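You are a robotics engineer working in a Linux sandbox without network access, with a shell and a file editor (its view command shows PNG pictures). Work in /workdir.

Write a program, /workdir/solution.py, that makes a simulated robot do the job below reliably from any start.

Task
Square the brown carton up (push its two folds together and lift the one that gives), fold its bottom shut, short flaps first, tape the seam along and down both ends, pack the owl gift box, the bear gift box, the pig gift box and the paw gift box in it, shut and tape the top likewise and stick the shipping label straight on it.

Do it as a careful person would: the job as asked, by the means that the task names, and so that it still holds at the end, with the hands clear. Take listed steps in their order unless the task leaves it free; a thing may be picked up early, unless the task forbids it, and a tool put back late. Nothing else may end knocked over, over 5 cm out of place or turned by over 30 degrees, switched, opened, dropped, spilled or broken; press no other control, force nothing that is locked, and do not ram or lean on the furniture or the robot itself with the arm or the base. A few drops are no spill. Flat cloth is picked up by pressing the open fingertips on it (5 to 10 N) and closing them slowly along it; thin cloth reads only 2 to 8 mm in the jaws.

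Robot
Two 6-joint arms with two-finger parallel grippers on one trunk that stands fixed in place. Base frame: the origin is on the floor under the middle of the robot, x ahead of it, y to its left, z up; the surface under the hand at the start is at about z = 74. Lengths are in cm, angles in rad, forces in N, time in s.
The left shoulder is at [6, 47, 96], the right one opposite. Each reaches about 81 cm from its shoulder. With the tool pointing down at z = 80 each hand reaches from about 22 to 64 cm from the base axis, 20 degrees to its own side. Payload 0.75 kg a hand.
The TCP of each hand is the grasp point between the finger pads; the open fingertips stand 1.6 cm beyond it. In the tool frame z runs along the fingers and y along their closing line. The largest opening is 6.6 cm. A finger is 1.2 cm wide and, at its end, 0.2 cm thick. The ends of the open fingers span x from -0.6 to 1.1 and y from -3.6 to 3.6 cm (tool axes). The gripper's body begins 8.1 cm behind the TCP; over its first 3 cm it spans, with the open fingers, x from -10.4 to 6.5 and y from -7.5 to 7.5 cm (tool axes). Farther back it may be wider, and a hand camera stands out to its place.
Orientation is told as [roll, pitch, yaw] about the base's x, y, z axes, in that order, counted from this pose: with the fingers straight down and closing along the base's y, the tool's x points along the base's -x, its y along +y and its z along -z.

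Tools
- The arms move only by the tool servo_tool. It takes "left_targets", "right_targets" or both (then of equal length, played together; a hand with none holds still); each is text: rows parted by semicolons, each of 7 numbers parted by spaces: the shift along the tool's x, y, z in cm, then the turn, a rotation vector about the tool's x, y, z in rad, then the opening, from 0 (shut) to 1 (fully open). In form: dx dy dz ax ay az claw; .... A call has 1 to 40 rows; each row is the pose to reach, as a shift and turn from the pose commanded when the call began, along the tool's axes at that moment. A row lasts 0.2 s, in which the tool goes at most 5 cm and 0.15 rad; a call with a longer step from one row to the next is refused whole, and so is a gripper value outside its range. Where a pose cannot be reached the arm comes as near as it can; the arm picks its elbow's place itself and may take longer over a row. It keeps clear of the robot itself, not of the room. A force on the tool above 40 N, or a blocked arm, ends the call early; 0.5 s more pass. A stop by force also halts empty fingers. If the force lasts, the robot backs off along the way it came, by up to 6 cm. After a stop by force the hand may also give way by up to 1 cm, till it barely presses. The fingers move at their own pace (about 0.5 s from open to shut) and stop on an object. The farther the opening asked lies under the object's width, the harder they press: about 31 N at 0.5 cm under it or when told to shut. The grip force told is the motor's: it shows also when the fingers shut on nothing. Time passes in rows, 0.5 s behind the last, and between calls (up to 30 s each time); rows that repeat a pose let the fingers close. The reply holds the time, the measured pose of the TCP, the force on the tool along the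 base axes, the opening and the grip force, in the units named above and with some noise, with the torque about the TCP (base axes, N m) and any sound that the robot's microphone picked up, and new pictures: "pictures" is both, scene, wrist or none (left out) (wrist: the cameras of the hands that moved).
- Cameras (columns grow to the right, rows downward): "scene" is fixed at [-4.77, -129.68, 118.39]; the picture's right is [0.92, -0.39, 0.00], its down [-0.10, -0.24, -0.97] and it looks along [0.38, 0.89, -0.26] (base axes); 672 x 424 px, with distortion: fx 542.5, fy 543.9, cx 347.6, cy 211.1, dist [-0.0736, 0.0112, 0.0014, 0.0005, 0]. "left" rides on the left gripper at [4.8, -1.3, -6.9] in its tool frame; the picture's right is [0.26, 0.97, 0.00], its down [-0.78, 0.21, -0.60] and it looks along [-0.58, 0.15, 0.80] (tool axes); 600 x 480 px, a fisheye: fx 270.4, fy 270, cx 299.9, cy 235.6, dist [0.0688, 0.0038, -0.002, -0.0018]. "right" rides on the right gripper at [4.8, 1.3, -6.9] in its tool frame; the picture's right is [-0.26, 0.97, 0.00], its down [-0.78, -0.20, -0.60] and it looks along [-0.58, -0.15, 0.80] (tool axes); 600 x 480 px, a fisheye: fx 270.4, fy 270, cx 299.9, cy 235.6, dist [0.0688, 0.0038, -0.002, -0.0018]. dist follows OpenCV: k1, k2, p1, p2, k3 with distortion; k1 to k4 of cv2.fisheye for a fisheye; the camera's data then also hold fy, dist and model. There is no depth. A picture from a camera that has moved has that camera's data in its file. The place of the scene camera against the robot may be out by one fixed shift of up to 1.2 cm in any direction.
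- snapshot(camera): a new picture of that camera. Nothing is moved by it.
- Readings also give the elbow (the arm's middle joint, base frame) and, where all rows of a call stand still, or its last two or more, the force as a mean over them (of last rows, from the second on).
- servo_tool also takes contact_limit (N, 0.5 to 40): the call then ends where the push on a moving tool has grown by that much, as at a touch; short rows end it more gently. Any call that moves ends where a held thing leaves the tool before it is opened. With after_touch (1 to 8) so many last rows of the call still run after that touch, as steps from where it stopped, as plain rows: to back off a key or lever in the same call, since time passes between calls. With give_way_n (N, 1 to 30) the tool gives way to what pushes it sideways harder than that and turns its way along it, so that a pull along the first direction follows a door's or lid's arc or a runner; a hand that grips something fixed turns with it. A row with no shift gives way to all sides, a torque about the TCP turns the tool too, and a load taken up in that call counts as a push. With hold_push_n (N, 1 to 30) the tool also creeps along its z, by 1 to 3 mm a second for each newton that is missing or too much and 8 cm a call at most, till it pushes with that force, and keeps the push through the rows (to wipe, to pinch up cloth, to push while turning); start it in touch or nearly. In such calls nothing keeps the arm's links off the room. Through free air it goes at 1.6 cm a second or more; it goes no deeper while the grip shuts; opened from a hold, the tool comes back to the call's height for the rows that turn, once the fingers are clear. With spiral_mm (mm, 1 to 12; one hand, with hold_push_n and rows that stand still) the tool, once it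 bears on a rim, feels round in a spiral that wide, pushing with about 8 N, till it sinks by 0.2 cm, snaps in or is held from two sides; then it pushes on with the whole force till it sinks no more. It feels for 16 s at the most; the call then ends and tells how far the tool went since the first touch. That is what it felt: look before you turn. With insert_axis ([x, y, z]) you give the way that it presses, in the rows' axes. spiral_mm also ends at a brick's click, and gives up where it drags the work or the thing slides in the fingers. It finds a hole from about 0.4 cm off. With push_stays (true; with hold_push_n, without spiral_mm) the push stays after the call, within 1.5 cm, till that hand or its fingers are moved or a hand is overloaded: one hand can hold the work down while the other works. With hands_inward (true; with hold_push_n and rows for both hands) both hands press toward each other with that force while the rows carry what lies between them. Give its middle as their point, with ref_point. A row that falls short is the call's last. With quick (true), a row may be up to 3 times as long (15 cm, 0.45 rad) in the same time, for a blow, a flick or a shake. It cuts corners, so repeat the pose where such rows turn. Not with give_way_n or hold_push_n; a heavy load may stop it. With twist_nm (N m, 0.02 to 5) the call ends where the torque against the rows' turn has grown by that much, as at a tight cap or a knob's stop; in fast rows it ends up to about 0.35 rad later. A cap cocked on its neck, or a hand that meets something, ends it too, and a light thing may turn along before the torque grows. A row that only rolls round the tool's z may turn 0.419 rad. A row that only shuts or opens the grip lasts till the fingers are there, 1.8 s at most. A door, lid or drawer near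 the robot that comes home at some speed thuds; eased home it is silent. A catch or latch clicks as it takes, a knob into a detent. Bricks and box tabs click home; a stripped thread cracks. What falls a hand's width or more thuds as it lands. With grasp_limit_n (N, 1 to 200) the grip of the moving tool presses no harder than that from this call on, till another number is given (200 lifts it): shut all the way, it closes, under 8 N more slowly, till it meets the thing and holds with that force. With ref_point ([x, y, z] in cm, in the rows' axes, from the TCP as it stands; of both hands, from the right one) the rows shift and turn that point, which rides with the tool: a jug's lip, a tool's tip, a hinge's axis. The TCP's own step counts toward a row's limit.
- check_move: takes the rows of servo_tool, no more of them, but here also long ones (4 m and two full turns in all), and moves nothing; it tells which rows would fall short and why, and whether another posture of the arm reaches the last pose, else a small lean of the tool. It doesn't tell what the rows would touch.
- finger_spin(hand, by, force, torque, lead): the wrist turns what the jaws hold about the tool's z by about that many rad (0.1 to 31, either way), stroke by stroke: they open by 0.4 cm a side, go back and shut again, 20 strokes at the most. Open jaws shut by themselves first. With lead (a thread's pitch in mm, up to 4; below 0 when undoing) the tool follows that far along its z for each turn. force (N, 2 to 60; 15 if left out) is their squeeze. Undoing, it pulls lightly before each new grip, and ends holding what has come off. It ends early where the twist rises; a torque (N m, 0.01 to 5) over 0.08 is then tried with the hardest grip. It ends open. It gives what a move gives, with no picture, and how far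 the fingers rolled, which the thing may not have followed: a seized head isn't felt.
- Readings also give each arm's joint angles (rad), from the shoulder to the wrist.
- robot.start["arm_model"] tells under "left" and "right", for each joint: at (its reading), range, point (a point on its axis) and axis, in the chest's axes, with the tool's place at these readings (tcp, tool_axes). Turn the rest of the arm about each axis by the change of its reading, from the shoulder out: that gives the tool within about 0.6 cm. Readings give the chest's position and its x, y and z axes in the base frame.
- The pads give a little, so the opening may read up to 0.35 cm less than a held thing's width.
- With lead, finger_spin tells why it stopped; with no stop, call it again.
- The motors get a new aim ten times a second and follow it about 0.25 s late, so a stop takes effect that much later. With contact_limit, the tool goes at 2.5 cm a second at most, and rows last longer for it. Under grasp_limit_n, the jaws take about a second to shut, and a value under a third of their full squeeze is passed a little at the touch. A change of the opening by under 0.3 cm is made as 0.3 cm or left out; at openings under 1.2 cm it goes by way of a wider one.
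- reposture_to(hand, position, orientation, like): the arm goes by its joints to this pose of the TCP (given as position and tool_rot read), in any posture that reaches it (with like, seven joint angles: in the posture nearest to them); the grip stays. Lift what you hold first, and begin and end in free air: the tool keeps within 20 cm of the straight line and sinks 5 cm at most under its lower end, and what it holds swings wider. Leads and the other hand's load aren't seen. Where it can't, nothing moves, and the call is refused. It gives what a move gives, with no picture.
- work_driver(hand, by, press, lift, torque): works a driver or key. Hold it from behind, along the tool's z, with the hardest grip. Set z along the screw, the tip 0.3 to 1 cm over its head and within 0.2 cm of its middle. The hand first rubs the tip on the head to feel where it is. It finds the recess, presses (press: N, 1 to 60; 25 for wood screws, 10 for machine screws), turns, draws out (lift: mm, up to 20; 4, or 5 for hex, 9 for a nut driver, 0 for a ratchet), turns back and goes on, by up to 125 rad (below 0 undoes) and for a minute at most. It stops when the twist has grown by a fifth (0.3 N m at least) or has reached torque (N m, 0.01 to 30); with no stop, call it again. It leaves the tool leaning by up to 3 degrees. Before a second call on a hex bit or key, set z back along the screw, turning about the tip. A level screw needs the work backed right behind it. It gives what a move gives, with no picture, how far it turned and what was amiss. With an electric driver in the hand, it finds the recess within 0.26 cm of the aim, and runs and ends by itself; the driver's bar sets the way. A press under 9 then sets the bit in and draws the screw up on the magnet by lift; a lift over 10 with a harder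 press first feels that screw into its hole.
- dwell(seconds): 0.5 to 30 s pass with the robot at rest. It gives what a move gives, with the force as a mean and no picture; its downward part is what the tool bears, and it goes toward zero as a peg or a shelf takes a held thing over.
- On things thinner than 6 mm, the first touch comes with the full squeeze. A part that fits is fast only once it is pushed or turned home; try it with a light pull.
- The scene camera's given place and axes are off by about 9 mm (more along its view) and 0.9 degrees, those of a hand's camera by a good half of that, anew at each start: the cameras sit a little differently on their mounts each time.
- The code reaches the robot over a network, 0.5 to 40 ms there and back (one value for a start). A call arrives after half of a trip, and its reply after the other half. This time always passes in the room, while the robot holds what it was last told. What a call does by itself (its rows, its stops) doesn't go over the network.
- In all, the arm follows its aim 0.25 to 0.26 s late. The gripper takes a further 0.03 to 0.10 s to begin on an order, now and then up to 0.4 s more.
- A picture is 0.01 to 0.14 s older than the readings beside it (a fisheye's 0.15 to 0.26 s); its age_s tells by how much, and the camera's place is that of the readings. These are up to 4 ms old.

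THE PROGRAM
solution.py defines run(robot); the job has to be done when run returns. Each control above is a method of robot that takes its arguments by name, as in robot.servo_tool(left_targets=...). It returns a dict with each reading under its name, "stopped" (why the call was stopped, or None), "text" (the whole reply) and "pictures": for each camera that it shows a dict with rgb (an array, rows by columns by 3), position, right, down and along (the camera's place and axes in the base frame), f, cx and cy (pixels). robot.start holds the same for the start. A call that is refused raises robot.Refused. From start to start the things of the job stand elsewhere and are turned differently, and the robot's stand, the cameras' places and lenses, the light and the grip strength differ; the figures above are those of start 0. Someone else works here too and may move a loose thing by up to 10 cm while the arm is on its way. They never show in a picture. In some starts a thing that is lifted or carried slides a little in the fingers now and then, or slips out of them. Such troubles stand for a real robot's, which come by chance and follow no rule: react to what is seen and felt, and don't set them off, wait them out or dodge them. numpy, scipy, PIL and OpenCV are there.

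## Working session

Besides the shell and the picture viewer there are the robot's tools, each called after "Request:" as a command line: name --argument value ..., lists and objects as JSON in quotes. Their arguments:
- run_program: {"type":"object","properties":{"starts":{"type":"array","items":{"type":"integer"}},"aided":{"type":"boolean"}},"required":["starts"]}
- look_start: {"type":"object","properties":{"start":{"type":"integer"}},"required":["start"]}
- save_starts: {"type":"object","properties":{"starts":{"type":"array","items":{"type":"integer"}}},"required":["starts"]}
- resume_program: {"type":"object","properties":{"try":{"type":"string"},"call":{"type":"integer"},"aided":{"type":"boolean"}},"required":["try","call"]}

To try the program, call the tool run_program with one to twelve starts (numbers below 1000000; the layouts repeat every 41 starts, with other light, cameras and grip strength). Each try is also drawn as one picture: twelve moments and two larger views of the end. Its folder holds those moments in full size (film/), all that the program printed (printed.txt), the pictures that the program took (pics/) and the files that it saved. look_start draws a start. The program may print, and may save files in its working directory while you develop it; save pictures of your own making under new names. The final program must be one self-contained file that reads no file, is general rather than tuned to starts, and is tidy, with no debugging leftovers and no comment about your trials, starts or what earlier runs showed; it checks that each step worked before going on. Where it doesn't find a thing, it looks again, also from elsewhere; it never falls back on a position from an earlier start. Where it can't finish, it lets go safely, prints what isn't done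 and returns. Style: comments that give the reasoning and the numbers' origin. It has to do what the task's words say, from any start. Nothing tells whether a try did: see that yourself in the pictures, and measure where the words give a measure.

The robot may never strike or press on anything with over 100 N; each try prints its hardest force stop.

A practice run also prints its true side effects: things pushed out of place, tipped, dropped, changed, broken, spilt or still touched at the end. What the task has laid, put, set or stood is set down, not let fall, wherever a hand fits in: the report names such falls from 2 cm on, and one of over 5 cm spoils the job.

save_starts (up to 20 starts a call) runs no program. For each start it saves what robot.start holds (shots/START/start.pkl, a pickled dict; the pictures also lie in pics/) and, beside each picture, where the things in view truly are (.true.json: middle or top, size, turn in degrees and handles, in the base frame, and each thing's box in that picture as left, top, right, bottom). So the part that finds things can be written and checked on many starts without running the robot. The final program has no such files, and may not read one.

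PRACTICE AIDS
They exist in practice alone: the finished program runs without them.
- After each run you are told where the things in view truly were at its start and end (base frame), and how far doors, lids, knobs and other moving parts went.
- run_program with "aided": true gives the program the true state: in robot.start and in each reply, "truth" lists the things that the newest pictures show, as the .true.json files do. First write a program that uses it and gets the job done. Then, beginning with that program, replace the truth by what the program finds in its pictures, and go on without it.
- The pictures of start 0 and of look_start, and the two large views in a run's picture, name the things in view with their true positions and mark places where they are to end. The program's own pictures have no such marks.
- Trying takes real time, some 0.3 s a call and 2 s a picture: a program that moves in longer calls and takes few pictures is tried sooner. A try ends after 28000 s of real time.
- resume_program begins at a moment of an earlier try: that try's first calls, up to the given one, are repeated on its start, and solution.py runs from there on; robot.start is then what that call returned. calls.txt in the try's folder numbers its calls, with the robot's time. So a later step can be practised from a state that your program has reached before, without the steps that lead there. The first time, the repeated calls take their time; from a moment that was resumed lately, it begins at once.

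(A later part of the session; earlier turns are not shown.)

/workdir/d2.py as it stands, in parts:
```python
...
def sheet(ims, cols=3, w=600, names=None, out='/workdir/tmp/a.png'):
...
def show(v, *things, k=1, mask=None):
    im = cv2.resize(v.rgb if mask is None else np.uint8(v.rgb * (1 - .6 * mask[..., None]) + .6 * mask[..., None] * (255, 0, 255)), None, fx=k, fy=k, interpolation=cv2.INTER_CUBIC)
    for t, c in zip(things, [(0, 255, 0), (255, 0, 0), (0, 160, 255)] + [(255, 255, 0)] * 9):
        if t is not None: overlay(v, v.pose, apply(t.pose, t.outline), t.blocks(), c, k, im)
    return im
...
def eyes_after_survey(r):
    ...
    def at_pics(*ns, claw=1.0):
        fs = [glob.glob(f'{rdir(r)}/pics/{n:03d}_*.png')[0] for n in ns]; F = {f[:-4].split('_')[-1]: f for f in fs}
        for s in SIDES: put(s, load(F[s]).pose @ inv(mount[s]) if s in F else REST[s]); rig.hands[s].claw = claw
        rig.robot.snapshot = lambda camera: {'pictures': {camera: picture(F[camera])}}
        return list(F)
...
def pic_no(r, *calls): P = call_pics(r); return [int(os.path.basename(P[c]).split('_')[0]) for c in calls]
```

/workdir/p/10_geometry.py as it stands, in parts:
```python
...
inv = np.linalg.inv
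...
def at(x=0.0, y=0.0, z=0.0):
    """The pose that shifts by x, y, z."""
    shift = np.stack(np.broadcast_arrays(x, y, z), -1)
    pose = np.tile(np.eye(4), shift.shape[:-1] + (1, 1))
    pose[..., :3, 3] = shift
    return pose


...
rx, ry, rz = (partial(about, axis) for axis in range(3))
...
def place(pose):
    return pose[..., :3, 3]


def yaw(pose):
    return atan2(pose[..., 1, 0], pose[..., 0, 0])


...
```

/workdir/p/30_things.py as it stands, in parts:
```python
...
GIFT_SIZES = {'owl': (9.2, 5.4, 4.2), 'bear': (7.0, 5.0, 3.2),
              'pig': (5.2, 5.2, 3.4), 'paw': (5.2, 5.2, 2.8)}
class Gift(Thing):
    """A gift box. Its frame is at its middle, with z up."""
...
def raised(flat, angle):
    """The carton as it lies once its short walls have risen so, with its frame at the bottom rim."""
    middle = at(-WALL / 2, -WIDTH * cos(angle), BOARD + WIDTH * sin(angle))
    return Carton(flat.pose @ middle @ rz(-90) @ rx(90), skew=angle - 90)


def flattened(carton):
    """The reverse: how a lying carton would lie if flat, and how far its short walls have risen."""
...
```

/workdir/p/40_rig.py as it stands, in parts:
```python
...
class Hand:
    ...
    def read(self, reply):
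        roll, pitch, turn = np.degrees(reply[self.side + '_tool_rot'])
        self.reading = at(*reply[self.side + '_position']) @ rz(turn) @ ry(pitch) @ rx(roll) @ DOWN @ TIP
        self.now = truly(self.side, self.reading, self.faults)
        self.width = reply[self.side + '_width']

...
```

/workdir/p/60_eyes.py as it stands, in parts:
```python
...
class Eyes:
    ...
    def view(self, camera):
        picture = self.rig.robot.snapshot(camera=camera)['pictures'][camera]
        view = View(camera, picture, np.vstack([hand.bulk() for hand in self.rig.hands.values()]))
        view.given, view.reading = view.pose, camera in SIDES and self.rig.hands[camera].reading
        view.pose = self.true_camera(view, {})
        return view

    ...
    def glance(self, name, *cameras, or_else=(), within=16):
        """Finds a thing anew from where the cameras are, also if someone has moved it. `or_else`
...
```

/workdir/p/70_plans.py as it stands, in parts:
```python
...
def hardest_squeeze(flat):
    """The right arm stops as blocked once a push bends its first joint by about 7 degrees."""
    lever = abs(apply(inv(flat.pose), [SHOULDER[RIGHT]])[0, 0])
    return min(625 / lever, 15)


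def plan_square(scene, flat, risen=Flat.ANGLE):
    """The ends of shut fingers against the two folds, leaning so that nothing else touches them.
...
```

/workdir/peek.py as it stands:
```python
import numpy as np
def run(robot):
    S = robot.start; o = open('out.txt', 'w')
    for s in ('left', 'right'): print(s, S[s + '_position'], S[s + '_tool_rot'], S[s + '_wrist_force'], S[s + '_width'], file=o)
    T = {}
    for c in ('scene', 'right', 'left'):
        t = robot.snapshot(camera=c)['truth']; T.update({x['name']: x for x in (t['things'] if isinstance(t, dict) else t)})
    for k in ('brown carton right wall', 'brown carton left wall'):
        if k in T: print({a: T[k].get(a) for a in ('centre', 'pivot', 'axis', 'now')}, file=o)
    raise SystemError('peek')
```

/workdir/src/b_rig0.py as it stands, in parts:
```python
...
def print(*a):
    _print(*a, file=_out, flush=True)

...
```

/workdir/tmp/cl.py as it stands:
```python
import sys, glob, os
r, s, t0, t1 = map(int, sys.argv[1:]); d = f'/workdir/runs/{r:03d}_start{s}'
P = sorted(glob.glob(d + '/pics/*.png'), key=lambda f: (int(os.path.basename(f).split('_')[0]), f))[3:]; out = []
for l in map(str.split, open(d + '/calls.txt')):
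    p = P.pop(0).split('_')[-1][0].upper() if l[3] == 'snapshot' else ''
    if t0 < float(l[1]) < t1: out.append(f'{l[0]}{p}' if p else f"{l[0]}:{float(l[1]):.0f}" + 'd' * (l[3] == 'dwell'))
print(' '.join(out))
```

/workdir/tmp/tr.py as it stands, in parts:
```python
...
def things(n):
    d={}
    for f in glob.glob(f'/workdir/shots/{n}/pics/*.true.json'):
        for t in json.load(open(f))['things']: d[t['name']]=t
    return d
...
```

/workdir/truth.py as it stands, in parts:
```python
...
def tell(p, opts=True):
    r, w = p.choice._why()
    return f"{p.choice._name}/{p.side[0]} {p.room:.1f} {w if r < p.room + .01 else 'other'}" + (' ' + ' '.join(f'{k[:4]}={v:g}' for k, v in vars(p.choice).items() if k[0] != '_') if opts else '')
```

Request:
run_program --starts '[221,222,223,224,225,226,227,228]'

```text
start 221: the program ran to its end; ended at 1421 s after 631 calls; force stops 0; side effects: none; picture: runs/133_start221/film.png
truly, at the start (base frame, cm): brown carton middle [40.6, -7.4, 74.2], turned -103.0 degrees; owl gift box middle [35.8, 28.1, 76.1], turned -113.0 degrees; brown carton inside top [36.3, -6.4, 82.3], turned -103.0 degrees; bear gift box middle [26.8, 28.5, 75.6], turned -78.0 degrees; pig gift box middle [41.0, 12.7, 75.7], turned -110.0 degrees; paw gift box middle [31.7, 13.3, 75.4], turned -90.0 degrees; shipping label middle [48.9, 24.8, 81.5], turned -59.0 degrees; brown carton left bottom flap middle [32.8, -2.5, 74.8], turned to 0.0 degrees (shut 90.0, open 0.0); brown carton front bottom flap middle [31.7, -5.3, 74.2], turned to 0.0 degrees (shut 90.0, open 0.0); brown carton left wall middle [41.3, -4.5, 74.8], turned to 2.0 degrees (shut 90.0, open 0.0); brown carton back bottom flap middle [28.1, -20.9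, 75.1], turned to 0.0 degrees (shut 90.0, open 0.0); brown carton back wall middle [37.0, -23.0, 75.1], turned to 178.0 degrees (shut 90.0, open 0.0); brown carton left top flap middle [49.8, -6.5, 74.8], turned to 0.0 degrees (shut 90.0, open 0.0); brown carton front top flap middle [49.5, -9.5, 74.2], turned to 0.0 degrees (shut 90.0, open 0.0); brown carton right bottom flap middle [27.8, -23.9, 74.5], turned to -0.0 degrees (shut 90.0, open 0.0); brown carton back top flap middle [45.9, -25.1, 75.1], turned to 0.0 degrees (shut 90.0, open 0.0)
truly, at the end (base frame, cm): brown carton middle [31.8, -16.0, 79.2], turned 142.0 degrees; shipping label middle [38.7, -6.7, 84.5], turned -127.0 degrees; brown carton front top flap middle [34.3, -12.8, 84.3], turned to 90.7 degrees (shut 90.0, open 0.0); label feeder middle [51.1, 26.2, 77.7], turned -59.0 degrees; red tape gun middle [51.9, -43.5, 76.9], turned 16.0 degrees; brown carton back top flap middle [39.4, -6.3, 84.3], turned to 90.7 degrees (shut 90.0, open 0.0); brown carton right top flap middle [31.2, -5.1, 83.4], turned to 97.3 degrees (shut 90.0, open 0.0)
truly, parts that move: brown carton left bottom flap turns from 90 (shut) to 0 (open) degrees: 0 at the start, 0 to 149.6 on the way, 89.8 at the end; brown carton front bottom flap turns from 90 (shut) to 0 (open) degrees: 0 at the start, -42.5 to 90.5 on the way, 90.1 at the end; brown carton left wall turns from 90 (shut) to 0 (open) degrees: 2 at the start, 2 to 135 on the way, 90 at the end; brown carton back bottom flap turns from 90 (shut) to 0 (open) degrees: 0 at the start, -31.8 to 90.5 on the way, 90.2 at the end; brown carton back wall turns from 90 (shut) to 0 (open) degrees: 178 at the start, 45 to 178 on the way, 90 at the end; brown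 carton left top flap turns from 90 (shut) to 0 (open) degrees: 0 at the start, -44.9 to 157.6 on the way, 97.5 at the end; brown carton front top flap turns from 90 (shut) to 0 (open) degrees: 0 at the start, -77 to 90.8 on the way, 90.7 at the end; brown carton right bottom flap turns from 90 (shut) to 0 (open) degrees: -0 at the start, -0 to 149.7 on the way, 89.9 at the end
Done.

start 222: the program ran to its end; ended at 1728 s after 815 calls; force stops 0; side effects: none; picture: runs/133_start222/film.png
truly, at the start (base frame, cm): owl gift box middle [34.2, 18.6, 76.1], turned -57.0 degrees; brown carton inside top [47.2, -17.2, 82.3], turned -130.0 degrees; bear gift box middle [38.6, 2.4, 75.6], turned 79.0 degrees; pig gift box middle [28.9, -9.7, 75.7], turned -159.0 degrees; paw gift box middle [28.8, -1.4, 75.4], turned -179.0 degrees; shipping label middle [48.6, 7.0, 81.5], turned -109.0 degrees; brown carton back bottom flap middle [33.4, -26.4, 75.1], turned to 0.0 degrees (shut 90.0, open 0.0); brown carton right bottom flap middle [31.7, -29.0, 74.5], turned to -0.0 degrees (shut 90.0, open 0.0); brown carton back wall middle [40.4, -32.3, 75.1], turned to 178.0 degrees (shut 90.0, open 0.0); brown carton right wall middle [38.4, -34.6, 74.5], turned to 2.0 degrees (shut 90.0, open 0.0); brown carton front bottom flap middle [43.7, -14.2, 74.2], turned to 0.0 degrees (shut 90.0, open 0.0); brown carton left bottom flap middle [45.9, -12.2, 74.8], turned to 0.0 degrees (shut 90.0, open 0.0); label feeder middle [51.1, 6.1, 77.7], turned -109.0 degrees; brown carton left wall middle [52.6, -17.8, 74.8], turned to 2.0 degrees (shut 90.0, open 0.0); brown carton back top flap middle [47.4, -38.2, 75.1], turned to 0.0 degrees (shut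 90.0, open 0.0); brown carton right top flap middle [45.1, -40.3, 74.5], turned to -0.0 degrees (shut 90.0, open 0.0)
truly, at the end (base frame, cm): brown carton middle [29.2, -19.4, 79.2], turned 135.0 degrees; shipping label middle [37.2, -10.9, 84.5], turned -135.0 degrees; brown carton front top flap middle [32.1, -16.5, 84.3], turned to 90.4 degrees (shut 90.0, open 0.0); brown carton left top flap middle [39.9, -18.5, 83.5], turned to 95.2 degrees (shut 90.0, open 0.0); little owl middle [31.5, 51.0, 75.9], turned -90.0 degrees; brown carton left wall middle [42.8, -21.3, 79.2], turned to 88.5 degrees (shut 90.0, open 0.0); picket fence middle [39.5, 52.5, 75.9], turned -90.0 degrees; brown carton back top flap middle [37.6, -10.4, 84.3], turned to 90.6 degrees (shut 90.0, open 0.0); picket fence middle [47.0, 51.0, 75.9], turned -90.0 degrees; brown carton right top flap middle [29.8, -8.4, 83.4], turned to 97.4 degrees (shut 90.0, open 0.0); red tape gun middle [46.4, -58.6, 76.9], turned 19.0 degrees; brown carton back wall middle [40.5, -7.5, 79.2], turned to 91.5 degrees (shut 90.0, open 0.0); brown carton right wall middle [26.9, -5.6, 79.2], turned to 88.5 degrees (shut 90.0, open 0.0); cottage roof middle [51.0, 65.5, 78.3], turned -90.0 degrees
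truly, parts that move: brown carton back bottom flap turns from 90 (shut) to 0 (open) degrees: 0 at the start, -34.6 to 90.4 on the way, 90.1 at the end; brown carton right bottom flap turns from 90 (shut) to 0 (open) degrees: -0 at the start, -0 to 153.6 on the way, 89.9 at the end; brown carton back wall turns from 90 (shut) to 0 (open) degrees: 178 at the start, 45 to 178 on the way, 91.5 at the end; brown carton right wall turns from 90 (shut) to 0 (open) degrees: 2 at the start, 2 to 135 on the way, 88.5 at the end; brown carton front bottom flap turns from 90 (shut) to 0 (open) degrees: 0 at the start, -40.5 to 90.5 on the way, 90 at the end; brown carton left bottom flap turns from 90 (shut) to 0 (open) degrees: 0 at the start, 0 to 151 on the way, 89.8 at the end; brown carton left wall turns from 90 (shut) to 0 (open) degrees: 2 at the start, 2 to 135 on the way, 88.5 at the end; brown carton back top flap turns from 90 (shut) to 0 (open) degrees: 0 at the start, -77.4 to 90.6 on the way, 90.6 at the end
Could not square the carton up: left hand out of reach, approached as far as the arm can
Could not pack the owl gift box: stopped in row 9 (left hand): the held thing left the tool; the commanded pose is now the measured one
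Could not pack the bear gift box: stopped in row 8 (left hand): the held thing left the tool; the commanded pose is now the measured one
Could not pack the bear gift box: the bear box is not under the hand
Done.

start 223: the program ran to its end; ended at 1629 s after 772 calls; force stops 0; side effects: none; picture: runs/133_start223/film.png
truly, at the start (base frame, cm): brown carton middle [46.5, -13.0, 74.2], turned -90.0 degrees; owl gift box middle [49.5, 10.6, 76.1], turned 104.0 degrees; brown carton inside top [42.0, -13.0, 82.3], turned -90.0 degrees; bear gift box middle [48.0, 21.0, 75.6], turned -149.0 degrees; pig gift box middle [36.9, 7.4, 75.7], turned -16.0 degrees; paw gift box middle [38.5, 27.8, 75.4], turned -40.0 degrees; shipping label middle [58.5, 11.5, 81.5], turned -90.0 degrees; brown carton back bottom flap middle [37.4, -29.0, 75.1], turned to 0.0 degrees (shut 90.0, open 0.0); brown carton front bottom flap middle [37.4, -13.0, 74.2], turned to 0.0 degrees (shut 90.0, open 0.0); brown carton left bottom flap middle [37.8, -10.0, 74.8], turned to 0.0 degrees (shut 90.0, open 0.0); brown carton back wall middle [46.5, -29.0, 75.1], turned to 178.0 degrees (shut 90.0, open 0.0); brown carton right bottom flap middle [37.7, -32.0, 74.5], turned to -0.0 degrees (shut 90.0, open 0.0); brown carton left wall middle [46.5, -10.0, 74.8], turned to 2.0 degrees (shut 90.0, open 0.0); brown carton right wall middle [46.5, -32.0, 74.5], turned to 2.0 degrees (shut 90.0, open 0.0); brown carton left top flap middle [55.2, -10.0, 74.8], turned to 0.0 degrees (shut 90.0, open 0.0); brown carton back top flap middle [55.6, -29.0, 75.1], turned to 0.0 degrees (shut 90.0, open 0.0)
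truly, at the end (base frame, cm): brown carton middle [32.9, -19.6, 79.2], turned 134.0 degrees; shipping label middle [41.2, -11.0, 84.5], turned -134.0 degrees; brown carton front top flap middle [35.8, -16.7, 84.3], turned to 90.4 degrees (shut 90.0, open 0.0); brown carton left top flap middle [43.5, -18.9, 83.6], turned to 93.9 degrees (shut 90.0, open 0.0); little owl middle [36.5, 51.0, 75.9], turned -90.0 degrees; brown carton left wall middle [46.4, -21.7, 79.2], turned to 88.7 degrees (shut 90.0, open 0.0); picket fence middle [44.5, 52.5, 75.9], turned -90.0 degrees; brown carton back top flap middle [41.4, -10.7, 84.3], turned to 90.6 degrees (shut 90.0, open 0.0); brown carton right top flap middle [33.7, -8.5, 83.4], turned to 97.0 degrees (shut 90.0, open 0.0); picket fence middle [52.0, 51.0, 75.9], turned -90.0 degrees; red tape gun middle [50.9, -56.2, 76.9], turned 13.0 degrees; brown carton right wall middle [30.8, -5.7, 79.2], turned to 88.7 degrees (shut 90.0, open 0.0)
truly, parts that move: brown carton back bottom flap turns from 90 (shut) to 0 (open) degrees: 0 at the start, -34 to 90.5 on the way, 90.1 at the end; brown carton front bottom flap turns from 90 (shut) to 0 (open) degrees: 0 at the start, -42.6 to 90.4 on the way, 90 at the end; brown carton left bottom flap turns from 90 (shut) to 0 (open) degrees: 0 at the start, 0 to 151.9 on the way, 89.7 at the end; brown carton back wall turns from 90 (shut) to 0 (open) degrees: 178 at the start, 45 to 178 on the way, 91.3 at the end; brown carton right bottom flap turns from 90 (shut) to 0 (open) degrees: -0 at the start, -0 to 151.9 on the way, 89.8 at the end; brown carton left wall turns from 90 (shut) to 0 (open) degrees: 2 at the start, 2 to 135 on the way, 88.7 at the end; brown carton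 right wall turns from 90 (shut) to 0 (open) degrees: 2 at the start, 2 to 135 on the way, 88.7 at the end; brown carton left top flap turns from 90 (shut) to 0 (open) degrees: 0 at the start, -44 to 153.9 on the way, 93.9 at the end
Could not make room: stopped in row 1 (left hand): the held thing left the tool; the commanded pose is now the measured one
Could not pack the pig gift box: the pig is not where it seemed to be
Done.

start 224: the program ran to its end; ended at 1586 s after 739 calls; force stops 1, the hardest at 40 N; side effects: none; picture: runs/133_start224/film.png
truly, at the start (base frame, cm): brown carton middle [46.5, -13.0, 74.2], turned -90.0 degrees; owl gift box middle [40.8, 17.5, 76.1], turned -82.0 degrees; brown carton inside top [42.0, -13.0, 82.3], turned -90.0 degrees; bear gift box middle [39.4, 27.8, 75.6], turned -79.0 degrees; pig gift box middle [49.0, 7.4, 75.7], turned 56.0 degrees; paw gift box middle [36.1, 7.4, 75.4], turned 85.0 degrees; shipping label middle [58.5, 11.5, 81.5], turned -90.0 degrees; brown carton back bottom flap middle [37.4, -29.0, 75.1], turned to 0.0 degrees (shut 90.0, open 0.0); brown carton back wall middle [46.5, -29.0, 75.1], turned to 178.0 degrees (shut 90.0, open 0.0); brown carton front bottom flap middle [37.4, -13.0, 74.2], turned to 0.0 degrees (shut 90.0, open 0.0); brown carton left bottom flap middle [37.8, -10.0, 74.8], turned to 0.0 degrees (shut 90.0, open 0.0); brown carton right bottom flap middle [37.7, -32.0, 74.5], turned to -0.0 degrees (shut 90.0, open 0.0); brown carton left wall middle [46.5, -10.0, 74.8], turned to 2.0 degrees (shut 90.0, open 0.0); brown carton right wall middle [46.5, -32.0, 74.5], turned to 2.0 degrees (shut 90.0, open 0.0); brown carton back top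 flap middle [55.6, -29.0, 75.1], turned to 0.0 degrees (shut 90.0, open 0.0); brown carton front top flap middle [55.6, -13.0, 74.2], turned to 0.0 degrees (shut 90.0, open 0.0)
truly, at the end (base frame, cm): brown carton middle [31.8, -15.6, 79.2], turned 141.0 degrees; shipping label middle [38.7, -6.3, 84.5], turned -129.0 degrees; little owl middle [36.5, 51.0, 75.9], turned -90.0 degrees; brown carton front top flap middle [34.3, -12.4, 84.3], turned to 90.5 degrees (shut 90.0, open 0.0); brown carton left top flap middle [42.3, -13.6, 83.5], turned to 96.5 degrees (shut 90.0, open 0.0); picket fence middle [44.5, 52.5, 75.9], turned -90.0 degrees; brown carton left wall middle [45.5, -16.0, 79.2], turned to 88.7 degrees (shut 90.0, open 0.0); picket fence middle [52.0, 51.0, 75.9], turned -90.0 degrees; brown carton back top flap middle [39.2, -5.7, 84.3], turned to 90.7 degrees (shut 90.0, open 0.0); brown carton right top flap middle [31.2, -4.5, 83.3], turned to 99.3 degrees (shut 90.0, open 0.0); red tape gun middle [51.0, -56.4, 76.9], turned 11.0 degrees
truly, parts that move: brown carton back bottom flap turns from 90 (shut) to 0 (open) degrees: 0 at the start, -32.5 to 90.4 on the way, 90 at the end; brown carton back wall turns from 90 (shut) to 0 (open) degrees: 178 at the start, 45 to 178 on the way, 91.3 at the end; brown carton front bottom flap turns from 90 (shut) to 0 (open) degrees: 0 at the start, -45.6 to 90.4 on the way, 90.1 at the end; brown carton left bottom flap turns from 90 (shut) to 0 (open) degrees: 0 at the start, 0 to 149.7 on the way, 89.7 at the end; brown carton right bottom flap turns from 90 (shut) to 0 (open) degrees: -0 at the start, -0 to 148.6 on the way, 89.8 at the end; brown carton left wall turns from 90 (shut) to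 0 (open) degrees: 2 at the start, 2 to 135 on the way, 88.7 at the end; brown carton right wall turns from 90 (shut) to 0 (open) degrees: 2 at the start, 2 to 135 on the way, 88.7 at the end; brown carton back top flap turns from 90 (shut) to 0 (open) degrees: 0 at the start, -82 to 90.7 on the way, 90.7 at the end
Could not make room: stopped in row 8 (left hand): the force on the tool passed its limit at 40 N (the readings are from after the stop); the commanded pose is now the measured one
Could not pack the paw gift box: the paw is not where it seemed to be
Done.

start 225: the program ran to its end; ended at 552 s after 287 calls; force stops 0; side effects: none; picture: runs/133_start225/film.png
truly, at the start (base frame, cm): brown carton middle [41.5, -13.0, 74.2], turned -90.0 degrees; owl gift box middle [47.9, 23.3, 76.1], turned 175.0 degrees; brown carton inside top [37.0, -13.0, 82.3], turned -90.0 degrees; bear gift box middle [35.7, 25.4, 75.6], turned -128.0 degrees; pig gift box middle [41.5, 5.7, 75.7], turned -113.0 degrees; paw gift box middle [28.4, 2.5, 75.4], turned 163.0 degrees; shipping label middle [53.5, 11.5, 81.5], turned -90.0 degrees; brown carton left bottom flap middle [32.8, -10.0, 74.8], turned to 0.0 degrees (shut 90.0, open 0.0); brown carton front bottom flap middle [32.4, -13.0, 74.2], turned to 0.0 degrees (shut 90.0, open 0.0); brown carton left wall middle [41.5, -10.0, 74.8], turned to 2.0 degrees (shut 90.0, open 0.0); brown carton back bottom flap middle [32.4, -29.0, 75.1], turned to 0.0 degrees (shut 90.0, open 0.0); label feeder middle [56.1, 11.5, 77.7], turned -90.0 degrees; brown carton back wall middle [41.5, -29.0, 75.1], turned to 178.0 degrees (shut 90.0, open 0.0); brown carton left top flap middle [50.2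, -10.0, 74.8], turned to 0.0 degrees (shut 90.0, open 0.0); brown carton right bottom flap middle [32.7, -32.0, 74.5], turned to -0.0 degrees (shut 90.0, open 0.0); brown carton front top flap middle [50.6, -13.0, 74.2], turned to 0.0 degrees (shut 90.0, open 0.0)
truly, at the end (base frame, cm): brown carton middle [40.0, -5.6, 74.2], turned -103.0 degrees; owl gift box middle [54.2, 27.9, 76.1], turned -179.0 degrees; brown carton inside top [35.6, -4.6, 82.3], turned -103.0 degrees; bear gift box middle [34.3, 28.0, 75.6], turned 120.0 degrees; pig gift box middle [42.1, 35.7, 75.7], turned -150.0 degrees; paw gift box middle [54.3, 39.6, 75.4], turned 170.0 degrees; shipping label middle [53.5, 11.5, 81.5], turned -90.0 degrees; brown carton back wall middle [37.1, -17.9, 84.4], turned to 142.3 degrees (shut 90.0, open 0.0); brown carton back bottom flap middle [28.2, -15.8, 84.3], turned to 0.1 degrees (shut 90.0, open 0.0); brown carton right wall middle [35.9, -22.6, 79.1], turned to 37.7 degrees (shut 90.0, open 0.0); brown carton back top flap middle [45.9, -20.0, 84.4], turned to 0.0 degrees (shut 90.0, open 0.0); little owl middle [31.5, 51.0, 75.9], turned -90.0 degrees; brown carton right bottom flap middle [27.4, -20.5, 79.1], turned to 0.1 degrees (shut 90.0, open 0.0); brown carton right top flap middle [44.5, -24.6, 79.1], turned to 0.6 degrees (shut 90.0, open 0.0); picket fence middle [39.5, 52.5, 75.9], turned -90.0 degrees; picket fence middle [47.0, 51.0, 75.9], turned -90.0 degrees
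truly, parts that move: brown carton left bottom flap turns from 90 (shut) to 0 (open) degrees: 0 at the start, 0 to 0.9 on the way, 0.9 at the end; brown carton front bottom flap turns from 90 (shut) to 0 (open) degrees: 0 at the start, 0 to 1.6 on the way, 0.8 at the end; brown carton left wall turns from 90 (shut) to 0 (open) degrees: 2 at the start, 2 to 95.1 on the way, 37.7 at the end; brown carton back bottom flap turns from 90 (shut) to 0 (open) degrees: 0 at the start, 0 to 0.1 on the way, 0.1 at the end; brown carton back wall turns from 90 (shut) to 0 (open) degrees: 178 at the start, 84.9 to 178 on the way, 142.3 at the end; brown carton left top flap turns from 90 (shut) to 0 (open) degrees: 0 at the start, 0 to 0 on the way, 0 at the end; brown carton right bottom flap turns from 90 (shut) to 0 (open) degrees: -0 at the start, -0 to 0.1 on the way, 0.1 at the end; brown carton front top flap turns from 90 (shut) to 0 (open) degrees: 0 at the start, 0 to 0.9 on the way, 0.9 at the end
Could not make room: the paw box is not under the hand
Could not square the carton up: there is no room for the hands at the carton
Could not square the carton up: there is no room for the hands at the carton
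Could not square the carton up: there is no room for the hands at the carton
Could not square the carton up: there is no room for the hands at the carton
Could not square the carton up: there is no room for the hands at the carton
Could not square the carton up: there is no room for the hands at the carton
Could not square the carton up: there is no room for the hands at the carton
Could not square the carton up: there is no room for the hands at the carton
Not done: square the carton up; stand it up; fold the short bottom flaps; fold the long bottom flaps; tape the bottom; turn it over; open its top; pack the owl gift box; pack the pig gift box; pack the paw gift box; pack the bear gift box; fold the short top flaps; fold the long top flaps; tape the top; take the label; lay the label on; press the label down; put the gun back

start 226: the program ran to its end; ended at 1437 s after 662 calls; force stops 0; side effects: none; picture: runs/133_start226/film.png
truly, at the start (base frame, cm): brown carton middle [40.0, -17.4, 74.2], turned -105.0 degrees; owl gift box middle [43.8, 25.7, 76.1], turned -100.0 degrees; brown carton inside top [35.7, -16.2, 82.3], turned -105.0 degrees; bear gift box middle [32.0, 29.6, 75.6], turned 27.0 degrees; pig gift box middle [32.7, 3.3, 75.7], turned 71.0 degrees; paw gift box middle [36.4, 13.3, 75.4], turned 35.0 degrees; shipping label middle [56.2, 14.4, 81.5], turned -80.0 degrees; brown carton left bottom flap middle [32.3, -12.2, 74.8], turned to 0.0 degrees (shut 90.0, open 0.0); brown carton front bottom flap middle [31.2, -15.0, 74.2], turned to 0.0 degrees (shut 90.0, open 0.0); brown carton left wall middle [40.8, -14.5, 74.8], turned to 2.0 degrees (shut 90.0, open 0.0); label feeder middle [58.8, 14.9, 77.7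], turned -80.0 degrees; brown carton left top flap middle [49.2, -16.8, 74.8], turned to 0.0 degrees (shut 90.0, open 0.0); brown carton back bottom flap middle [26.9, -30.4, 75.1], turned to 0.0 degrees (shut 90.0, open 0.0); brown carton front top flap middle [48.8, -19.8, 74.2], turned to 0.0 degrees (shut 90.0, open 0.0); brown carton back wall middle [35.8, -32.8, 75.1], turned to 178.0 degrees (shut 90.0, open 0.0); brown carton right bottom flap middle [26.5, -33.4, 74.5], turned to -0.0 degrees (shut 90.0, open 0.0)
truly, at the end (base frame, cm): brown carton middle [31.3, -16.0, 79.2], turned 142.0 degrees; shipping label middle [38.5, -7.0, 84.5], turned -129.0 degrees; little owl middle [31.5, 51.0, 75.9], turned -90.0 degrees; brown carton front top flap middle [33.8, -12.8, 84.3], turned to 90.7 degrees (shut 90.0, open 0.0); picket fence middle [39.5, 52.5, 75.9], turned -90.0 degrees; brown carton left top flap middle [41.9, -14.0, 83.4], turned to 97.3 degrees (shut 90.0, open 0.0); picket fence middle [47.0, 51.0, 75.9], turned -90.0 degrees; brown carton left wall middle [45.1, -16.4, 79.2], turned to 89.4 degrees (shut 90.0, open 0.0); red tape gun middle [49.3, -54.2, 76.9], turned 26.0 degrees; brown carton back top flap middle [38.8, -6.2, 84.2], turned to 90.8 degrees (shut 90.0, open 0.0); brown carton right top flap middle [30.7, -5.1, 83.2], turned to 100.1 degrees (shut 90.0, open 0.0)
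truly, parts that move: brown carton left bottom flap turns from 90 (shut) to 0 (open) degrees: 0 at the start, 0 to 149.6 on the way, 89.8 at the end; brown carton front bottom flap turns from 90 (shut) to 0 (open) degrees: 0 at the start, -45.9 to 90.5 on the way, 90.1 at the end; brown carton left wall turns from 90 (shut) to 0 (open) degrees: 2 at the start, 2 to 135 on the way, 89.4 at the end; brown carton left top flap turns from 90 (shut) to 0 (open) degrees: 0 at the start, -44.3 to 153.1 on the way, 97.3 at the end; brown carton back bottom flap turns from 90 (shut) to 0 (open) degrees: 0 at the start, -34.7 to 90.5 on the way, 90.2 at the end; brown carton front top flap turns from 90 (shut) to 0 (open) degrees: 0 at the start, -77.4 to 90.8 on the way, 90.7 at the end; brown carton back wall turns from 90 (shut) to 0 (open) degrees: 178 at the start, 45 to 178 on the way, 90.6 at the end; brown carton right bottom flap turns from 90 (shut) to 0 (open) degrees: -0 at the start, -0 to 151.8 on the way, 89.9 at the end
Done.

start 227: the program ran to its end; ended at 1564 s after 725 calls; force stops 0; side effects: none; picture: runs/133_start227/film.png
truly, at the start (base frame, cm): brown carton middle [47.5, -23.4, 74.2], turned -98.0 degrees; owl gift box middle [42.8, 20.2, 76.1], turned -93.0 degrees; brown carton inside top [43.1, -22.7, 82.3], turned -98.0 degrees; bear gift box middle [33.4, 13.7, 75.6], turned 97.0 degrees; pig gift box middle [40.8, 3.3, 75.7], turned 149.0 degrees; paw gift box middle [35.0, -6.0, 75.4], turned 57.0 degrees; shipping label middle [53.1, -1.0, 81.5], turned -59.0 degrees; brown carton left bottom flap middle [39.3, -19.1, 74.8], turned to 0.0 degrees (shut 90.0, open 0.0); brown carton front bottom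 flap middle [38.5, -22.1, 74.2], turned to 0.0 degrees (shut 90.0, open 0.0); brown carton left wall middle [48.0, -20.4, 74.8], turned to 2.0 degrees (shut 90.0, open 0.0); brown carton back bottom flap middle [36.2, -37.9, 75.1], turned to 0.0 degrees (shut 90.0, open 0.0); brown carton back wall middle [45.2, -39.2, 75.1], turned to 178.0 degrees (shut 90.0, open 0.0); brown carton right bottom flap middle [36.2, -40.9, 74.5], turned to -0.0 degrees (shut 90.0, open 0.0); brown carton left top flap middle [56.6, -21.6, 74.8], turned to 0.0 degrees (shut 90.0, open 0.0); brown carton front top flap middle [56.6, -24.7, 74.2], turned to 0.0 degrees (shut 90.0, open 0.0); brown carton right wall middle [44.8, -42.2, 74.5], turned to 2.0 degrees (shut 90.0, open 0.0)
truly, at the end (base frame, cm): brown carton middle [35.6, -31.2, 79.2], turned 142.0 degrees; shipping label middle [38.2, -27.6, 84.5], turned -127.0 degrees; brown carton front top flap middle [38.1, -28.0, 84.3], turned to 90.6 degrees (shut 90.0, open 0.0); brown carton left top flap middle [46.4, -29.1, 83.5], turned to 96.5 degrees (shut 90.0, open 0.0); brown carton right top flap middle [35.0, -20.5, 83.4], turned to 97.0 degrees (shut 90.0, open 0.0); brown carton back top flap middle [43.3, -21.6, 84.3], turned to 90.6 degrees (shut 90.0, open 0.0); little owl middle [31.5, 41.0, 75.9], turned -90.0 degrees; picket fence middle [39.5, 42.5, 75.9], turned -90.0 degrees; brown carton left wall middle [49.5, -31.7, 79.2], turned to 90.8 degrees (shut 90.0, open 0.0); brown carton right wall middle [31.9, -17.9, 79.2], turned to 90.8 degrees (shut 90.0, open 0.0); picket fence middle [47.0, 41.0, 75.9], turned -90.0 degrees; brown carton back wall middle [45.8, -18.4, 79.2], turned to 89.2 degrees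 (shut 90.0, open 0.0); cottage roof middle [51.0, 55.5, 78.3], turned -90.0 degrees; red tape gun middle [47.1, -64.3, 76.9], turned 7.0 degrees
truly, parts that move: brown carton left bottom flap turns from 90 (shut) to 0 (open) degrees: 0 at the start, 0 to 149.8 on the way, 89.8 at the end; brown carton front bottom flap turns from 90 (shut) to 0 (open) degrees: 0 at the start, -47.5 to 90.5 on the way, 90.1 at the end; brown carton left wall turns from 90 (shut) to 0 (open) degrees: 2 at the start, 2 to 135 on the way, 90.8 at the end; brown carton back bottom flap turns from 90 (shut) to 0 (open) degrees: 0 at the start, -33.1 to 90.4 on the way, 90.1 at the end; brown carton back wall turns from 90 (shut) to 0 (open) degrees: 178 at the start, 45 to 178 on the way, 89.2 at the end; brown carton right bottom flap turns from 90 (shut) to 0 (open) degrees: -0 at the start, -0 to 150.4 on the way, 89.8 at the end; brown carton left top flap turns from 90 (shut) to 0 (open) degrees: 0 at the start, -40.9 to 156.9 on the way, 96.5 at the end; brown carton front top flap turns from 90 (shut) to 0 (open) degrees: 0 at the start, -77.9 to 90.7 on the way, 90.6 at the end
Could not pack the owl gift box: the owl box is not under the hand
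Done.

start 228: the program ran to its end; ended at 1439 s after 667 calls; force stops 0; side effects: none; picture: runs/133_start228/film.png
truly, at the start (base frame, cm): brown carton middle [47.0, -9.4, 74.2], turned -120.0 degrees; owl gift box middle [47.8, 17.6, 76.1], turned -2.0 degrees; brown carton inside top [43.1, -7.2, 82.3], turned -120.0 degrees; bear gift box middle [28.7, 11.1, 75.6], turned 44.0 degrees; pig gift box middle [31.1, 1.0, 75.7], turned -58.0 degrees; paw gift box middle [44.6, 25.9, 75.4], turned 46.0 degrees; shipping label middle [59.9, 13.2, 81.5], turned -76.0 degrees; brown carton back bottom flap middle [31.0, -18.7, 75.1], turned to 0.0 degrees (shut 90.0, open 0.0); brown carton front bottom flap middle [39.1, -4.9, 74.2], turned to 0.0 degrees (shut 90.0, open 0.0); brown carton right bottom flap middle [29.9, -21.5, 74.5], turned to -0.0 degrees (shut 90.0, open 0.0); brown carton left bottom flap middle [40.9, -2.5, 74.8], turned to 0.0 degrees (shut 90.0, open 0.0); brown carton back wall middle [38.9, -23.3, 75.1], turned to 178.0 degrees (shut 90.0, open 0.0); brown carton left wall middle [48.5, -6.8, 74.8], turned to 2.0 degrees (shut 90.0, open 0.0); brown carton back top flap middle [46.8, -27.9, 75.1], turned to 0.0 degrees (shut 90.0, open 0.0); brown carton front top flap middle [54.9, -14.0, 74.2], turned to 0.0 degrees (shut 90.0, open 0.0); brown carton left top flap middle [56.0, -11.2, 74.8], turned to 0.0 degrees (shut 90.0, open 0.0)
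truly, at the end (base frame, cm): brown carton middle [31.4, -15.7, 79.2], turned 142.0 degrees; shipping label middle [38.7, -6.5, 84.5], turned -128.0 degrees; brown carton front top flap middle [33.9, -12.4, 84.3], turned to 90.4 degrees (shut 90.0, open 0.0); picket fence middle [39.5, 57.5, 75.9], turned -90.0 degrees; brown carton back top flap middle [39.3, -6.2, 84.3], turned to 90.5 degrees (shut 90.0, open 0.0); brown carton right top flap middle [30.9, -5.1, 83.5], turned to 95.6 degrees (shut 90.0, open 0.0); red tape gun middle [55.3, -48.8, 76.9], turned 10.0 degrees
truly, parts that move: brown carton back bottom flap turns from 90 (shut) to 0 (open) degrees: 0 at the start, -34.3 to 90.4 on the way, 90 at the end; brown carton front bottom flap turns from 90 (shut) to 0 (open) degrees: 0 at the start, -38.3 to 90.4 on the way, 90.1 at the end; brown carton right bottom flap turns from 90 (shut) to 0 (open) degrees: -0 at the start, -0 to 152.1 on the way, 89.8 at the end; brown carton left bottom flap turns from 90 (shut) to 0 (open) degrees: 0 at the start, 0 to 150.2 on the way, 89.7 at the end; brown carton back wall turns from 90 (shut) to 0 (open) degrees: 178 at the start, 45 to 178 on the way, 88.3 at the end; brown carton left wall turns from 90 (shut) to 0 (open) degrees: 2 at the start, 2 to 135 on the way, 91.7 at the end; brown carton back top flap turns from 90 (shut) to 0 (open) degrees: 0 at the start, -75 to 90.5 on the way, 90.5 at the end; brown carton front top flap turns from 90 (shut) to 0 (open) degrees: 0 at the start, -75.3 to 90.5 on the way, 90.4 at the end
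Done.
```

```bash
cd /workdir; cmp solution.py final_133.py; python3 tmp/cl.py 133 225 270 470
```

```text
148:270 149:274 150:276 151:277d 152R 153S 154:287 155:291 156:292d 157L 158R 159S 160:295 161:296 162:299 163:299 164:305 165:310 166:311 167:312d 168R 169S 170:315 171:318 172:320d 173L 174R 175S 176:322 177:324 178:326 179:327 180:329 181:331 182:333 183:338 184:341 185:346 186:351 187:356 188:371d 189:377 190:378 191:381 192:382 193:383d 194R 195S 196:389 197:392 198:393d 199L 200S 201:396d 202:400 203:403 204:405 205:406d 206R 207S 208:410 209:414 210:415d 211L 212S 213:417d 214:421 215:424 216:426 217:427d 218R 219S 220:431 221:435 222:436d 223L 224S 225:438d 226:442 227:445 228:447 229:448d 230R 231S 232:453 233:456 234:457d 235L 236S 237:460d 238:464 239:467 240:469 241:470d 242R 243S
```

```bash
cd /workdir && export OMP_NUM_THREADS=1 OPENBLAS_NUM_THREADS=1; python3 - <<'EOF'
exec(open('/workdir/d2.py').read())
r=(133,225); E=eyes_after_survey(r); sc=E.scene
for g,p in zip(GIFT_SIZES,[(54.2,27.9,-179),(34.3,28,120),(42.1,35.7,-150),(54.3,39.6,170)]): sc.things[g]=Gift(at(p[0],p[1],75.7)@rz(p[2]),GIFT_SIZES[g])
ims=[]
for cc in ((168,169),(173,174,175)):
    cams=E.at_pics(*pic_no(r,*cc),claw=float(len(cc)==2)); ok=E.glance('carton',*cams); F=sc.things['carton']; print(ok, place(F.pose), yaw(F.pose), hardest_squeeze(F), [tell(p) for p in plan_square(sc,F)])
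ims+=[show(E.view(c),F) for c in cams]
print([ (place(inv(F.pose)@h.now), (inv(F.pose)@h.now)[:3,2]) for h in E.rig.hands.values()])
cams=E.at_pics(*pic_no(r,194,195)); print(E.glance('carton',*cams,or_else=[raised(F,a) for a in (22,40,60)])); C=sc.things['carton']; F2,a=flattened(C); print(place(F2.pose),yaw(F2.pose),a,[tell(p) for p in plan_square(sc,F2,a)])
ims+=[show(E.view(c),C) for c in cams]; sheet(ims,3,450); print(E.rig.right.faults)
EOF
```

```text
True [ 36.48 -15.01  74.06] -0.39993653789180833 15 ['square/l 1.0 other x=-2.5 lean=40 swin=0 roll=90', 'square/r 1.6 finger-table@1 x=-2.5 lean=35 swin=-20 roll=-90']
True [ 36.51 -15.15  74.06] -0.31781839980507437 15 ['square/l 1.1 other x=-2.5 lean=40 swin=0 roll=90', 'square/r 1.6 finger-table@1 x=-2.5 lean=35 swin=-20 roll=-90']
[(array([-3.07, 13.42,  7.51]), array([ 0.  , -0.64, -0.77])), (array([ -2.65, -29.07,   8.11]), array([ 0.2 ,  0.55, -0.81]))]
True
[39.12 -7.   74.  ] -12.576869232640908 47.41668732448736 ['square/l -2.6 other x=-2.5 lean=46 swin=20 roll=-90', 'square/r 1.6 finger-table@1 x=0 lean=35 swin=0 roll=-90']
[-0.61 -0.48  0.66  3.22 -0.19 -1.45  0.13 -0.15  0.05]
```

View /workdir/tmp/a.png

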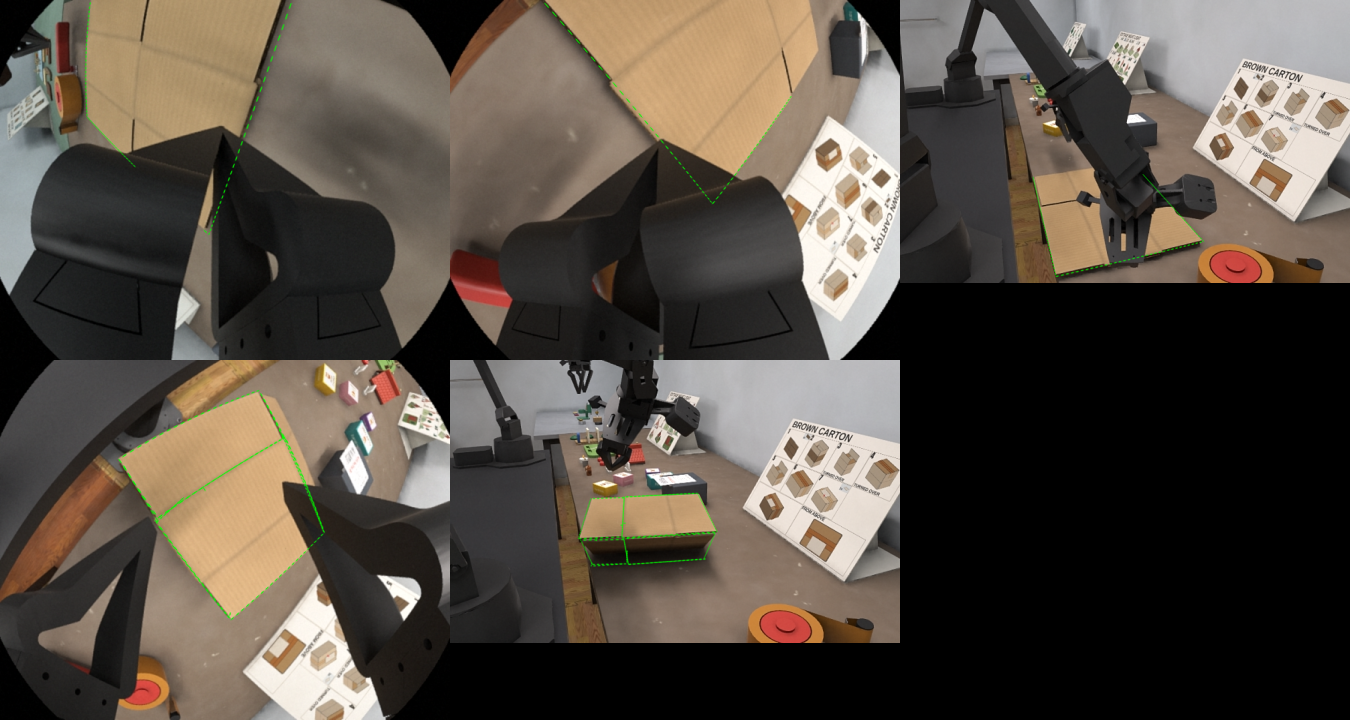

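```bash
cd /workdir && sed -i '/SystemError/d' peek.py && cp peek.py solution.py
```

```text
(no output)
```

Request:
resume_program --try "133_start225" --call 186 --aided true

```text
start 225: the program ran to its end; ended at 351 s after 3 calls; force stops 0; side effects: pk carton right is still touched; pk carton back is still touched; pk carton left bottom is still touched; picture: runs/134_start225/film.png
truly, at the start (base frame, cm): brown carton middle [41.5, -13.0, 74.2], turned -90.0 degrees; owl gift box middle [47.9, 23.3, 76.1], turned 175.0 degrees; brown carton inside top [37.0, -13.0, 82.3], turned -90.0 degrees; bear gift box middle [35.7, 25.4, 75.6], turned -128.0 degrees; pig gift box middle [41.5, 5.7, 75.7], turned -113.0 degrees; paw gift box middle [28.4, 2.5, 75.4], turned 163.0 degrees; shipping label middle [53.5, 11.5, 81.5], turned -90.0 degrees; brown carton left bottom flap middle [32.8, -10.0, 74.8], turned to 0.0 degrees (shut 90.0, open 0.0); brown carton front bottom flap middle [32.4, -13.0, 74.2], turned to 0.0 degrees (shut 90.0, open 0.0); brown carton left wall middle [41.5, -10.0, 74.8], turned to 2.0 degrees (shut 90.0, open 0.0); brown carton back bottom flap middle [32.4, -29.0, 75.1], turned to 0.0 degrees (shut 90.0, open 0.0); label feeder middle [56.1, 11.5, 77.7], turned -90.0 degrees; brown carton back wall middle [41.5, -29.0, 75.1], turned to 178.0 degrees (shut 90.0, open 0.0); brown carton left top flap middle [50.2, -10.0, 74.8], turned to 0.0 degrees (shut 90.0, open 0.0); brown carton right bottom flap middle [32.7, -32.0, 74.5], turned to -0.0 degrees (shut 90.0, open 0.0); brown carton front top flap middle [50.6, -13.0, 74.2], turned to 0.0 degrees (shut 90.0, open 0.0)
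truly, at the end (base frame, cm): brown carton middle [40.8, -5.1, 82.5], turned -111.0 degrees; owl gift box middle [54.2, 27.9, 76.1], turned -179.0 degrees; bear gift box middle [34.3, 28.0, 75.6], turned 120.0 degrees; pig gift box middle [42.1, 35.7, 75.7], turned -150.0 degrees; paw gift box middle [54.3, 39.6, 75.4], turned 170.0 degrees; shipping label middle [53.5, 11.5, 81.5], turned -90.0 degrees; brown carton left bottom flap middle [37.7, -0.1, 92.6], turned to 0.0 degrees (shut 90.0, open 0.0); brown carton right bottom flap middle [29.6, -20.4, 88.5], turned to -0.0 degrees (shut 90.0, open 0.0); brown carton right wall middle [36.9, -22.5, 84.2], turned to 42.5 degrees (shut 90.0, open 0.0); brown carton back bottom flap middle [33.6, -17.4, 94.5], turned to 0.0 degrees (shut 90.0, open 0.0); brown carton front bottom flap middle [33.2, -3.0, 87.1], turned to 1.2 degrees (shut 90.0, open 0.0); brown carton back wall middle [41.2, -19.5, 89.9], turned to 137.5 degrees (shut 90.0, open 0.0); brown carton left wall middle [45.0, -2.1, 88.3], turned to 42.5 degrees (shut 90.0, open 0.0); brown carton right top flap middle [44.3, -24.5, 79.8], turned to -0.0 degrees (shut 90.0, open 0.0); brown carton back top flap middle [48.8, -21.6, 85.4], turned to 0.0 degrees (shut 90.0, open 0.0); brown carton left top flap middle [52.3, -4.1, 83.9], turned to 0.0 degrees (shut 90.0, open 0.0)
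truly, parts that move: brown carton left bottom flap turns from 90 (shut) to 0 (open) degrees: 0 at the start, 0 to 0 on the way, 0 at the end; brown carton front bottom flap turns from 90 (shut) to 0 (open) degrees: 0 at the start, 0 to 1.6 on the way, 1.2 at the end; brown carton left wall turns from 90 (shut) to 0 (open) degrees: 2 at the start, 2 to 80.9 on the way, 42.5 at the end; brown carton back bottom flap turns from 90 (shut) to 0 (open) degrees: 0 at the start, 0 to 0 on the way, 0 at the end; brown carton back wall turns from 90 (shut) to 0 (open) degrees: 178 at the start, 99.1 to 178 on the way, 137.5 at the end; brown carton left top flap turns from 90 (shut) to 0 (open) degrees: 0 at the start, 0 to 0 on the way, 0 at the end; brown carton right bottom flap turns from 90 (shut) to 0 (open) degrees: -0 at the start, -0 to -0 on the way, -0 at the end; brown carton front top flap turns from 90 (shut) to 0 (open) degrees: 0 at the start, 0 to 0 on the way, 0 at the end
```

Request:
resume_program --try "133_start225" --call 187 --aided true

```text
start 225: the program ran to its end; ended at 356 s after 3 calls; force stops 0; side effects: pk carton right is still touched; pk carton front bottom is still touched; pk carton back is still touched; picture: runs/135_start225/film.png
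truly, at the start (base frame, cm): brown carton middle [41.5, -13.0, 74.2], turned -90.0 degrees; owl gift box middle [47.9, 23.3, 76.1], turned 175.0 degrees; brown carton inside top [37.0, -13.0, 82.3], turned -90.0 degrees; bear gift box middle [35.7, 25.4, 75.6], turned -128.0 degrees; pig gift box middle [41.5, 5.7, 75.7], turned -113.0 degrees; paw gift box middle [28.4, 2.5, 75.4], turned 163.0 degrees; shipping label middle [53.5, 11.5, 81.5], turned -90.0 degrees; brown carton left bottom flap middle [32.8, -10.0, 74.8], turned to 0.0 degrees (shut 90.0, open 0.0); brown carton front bottom flap middle [32.4, -13.0, 74.2], turned to 0.0 degrees (shut 90.0, open 0.0); brown carton left wall middle [41.5, -10.0, 74.8], turned to 2.0 degrees (shut 90.0, open 0.0); brown carton back bottom flap middle [32.4, -29.0, 75.1], turned to 0.0 degrees (shut 90.0, open 0.0); label feeder middle [56.1, 11.5, 77.7], turned -90.0 degrees; brown carton back wall middle [41.5, -29.0, 75.1], turned to 178.0 degrees (shut 90.0, open 0.0); brown carton left top flap middle [50.2, -10.0, 74.8], turned to 0.0 degrees (shut 90.0, open 0.0); brown carton right bottom flap middle [32.7, -32.0, 74.5], turned to -0.0 degrees (shut 90.0, open 0.0); brown carton front top flap middle [50.6, -13.0, 74.2], turned to 0.0 degrees (shut 90.0, open 0.0)
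truly, at the end (base frame, cm): owl gift box middle [54.2, 27.9, 76.1], turned -179.0 degrees; bear gift box middle [34.3, 28.0, 75.6], turned 120.0 degrees; pig gift box middle [42.1, 35.7, 75.7], turned -150.0 degrees; paw gift box middle [54.3, 39.6, 75.4], turned 170.0 degrees; shipping label middle [53.5, 11.5, 81.5], turned -90.0 degrees; brown carton left bottom flap middle [33.7, 2.4, 97.2], turned to 0.8 degrees (shut 90.0, open 0.0); brown carton right bottom flap middle [31.8, -11.0, 79.5], turned to -0.0 degrees (shut 90.0, open 0.0); brown carton right wall middle [40.5, -12.2, 79.5], turned to 95.1 degrees (shut 90.0, open 0.0); brown carton left wall middle [42.4, 1.2, 97.3], turned to 95.1 degrees (shut 90.0, open 0.0); brown carton back bottom flap middle [31.5, -10.2, 93.9], turned to 0.0 degrees (shut 90.0, open 0.0); brown carton back wall middle [40.6, -11.5, 93.9], turned to 84.9 degrees (shut 90.0, open 0.0); brown carton front bottom flap middle [33.2, 1.7, 82.9], turned to 1.2 degrees (shut 90.0, open 0.0); brown carton right top flap middle [49.1, -13.4, 79.5], turned to 0.7 degrees (shut 90.0, open 0.0); brown carton back top flap middle [49.6, -12.8, 93.9], turned to 0.0 degrees (shut 90.0, open 0.0); brown carton left top flap middle [51.0, 0.0, 97.3], turned to 0.0 degrees (shut 90.0, open 0.0); brown carton front top flap middle [51.3, -0.8, 82.9], turned to 0.7 degrees (shut 90.0, open 0.0)
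truly, parts that move: brown carton left bottom flap turns from 90 (shut) to 0 (open) degrees: 0 at the start, 0 to 0.8 on the way, 0.8 at the end; brown carton front bottom flap turns from 90 (shut) to 0 (open) degrees: 0 at the start, 0 to 1.2 on the way, 1.2 at the end; brown carton left wall turns from 90 (shut) to 0 (open) degrees: 2 at the start, 2 to 95.1 on the way, 95.1 at the end; brown carton back bottom flap turns from 90 (shut) to 0 (open) degrees: 0 at the start, 0 to 0 on the way, 0 at the end; brown carton back wall turns from 90 (shut) to 0 (open) degrees: 178 at the start, 84.9 to 178 on the way, 84.9 at the end; brown carton left top flap turns from 90 (shut) to 0 (open) degrees: 0 at the start, 0 to 0 on the way, 0 at the end; brown carton right bottom flap turns from 90 (shut) to 0 (open) degrees: -0 at the start, -0 to -0 on the way, -0 at the end; brown carton front top flap turns from 90 (shut) to 0 (open) degrees: 0 at the start, 0 to 0.7 on the way, 0.7 at the end
```

```bash
cd /workdir && cp final_133.py solution.py; cat runs/13[45]_start225/out.txt
```

```text
left [34.46, 8.58, 91.86] [-0.677, -0.028, -0.038] [2.5, -1.9, -1.3] 0.0
right [32.65, -29.3, 90.93] [0.562, -0.003, -0.288] [-1.7, -0.1, 0.1] 0.0
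{'centre': [36.9, -22.5, 84.2], 'pivot': [36.9, -15.2, 80.7], 'axis': [-0.84, 0.23, 0.5], 'now': 42.5}
{'centre': [45.0, -2.1, 88.3], 'pivot': [45.1, -9.3, 91.7], 'axis': [-0.84, 0.23, 0.5], 'now': 42.5}
left [34.86, 8.93, 92.34] [-0.681, -0.035, -0.03] [1.0, 3.1, 3.5] 0.0
right [34.07, -17.89, 85.7] [0.551, -0.01, -0.347] [-4.3, -9.5, 6.7] 0.0
{'centre': [40.5, -12.2, 79.5], 'pivot': [41.3, -6.2, 74.2], 'axis': [-0.99, 0.14, 0.0], 'now': 95.1}
{'centre': [42.4, 1.2, 97.3], 'pivot': [41.5, -4.7, 102.5], 'axis': [-0.99, 0.14, 0.0], 'now': 95.1}
```

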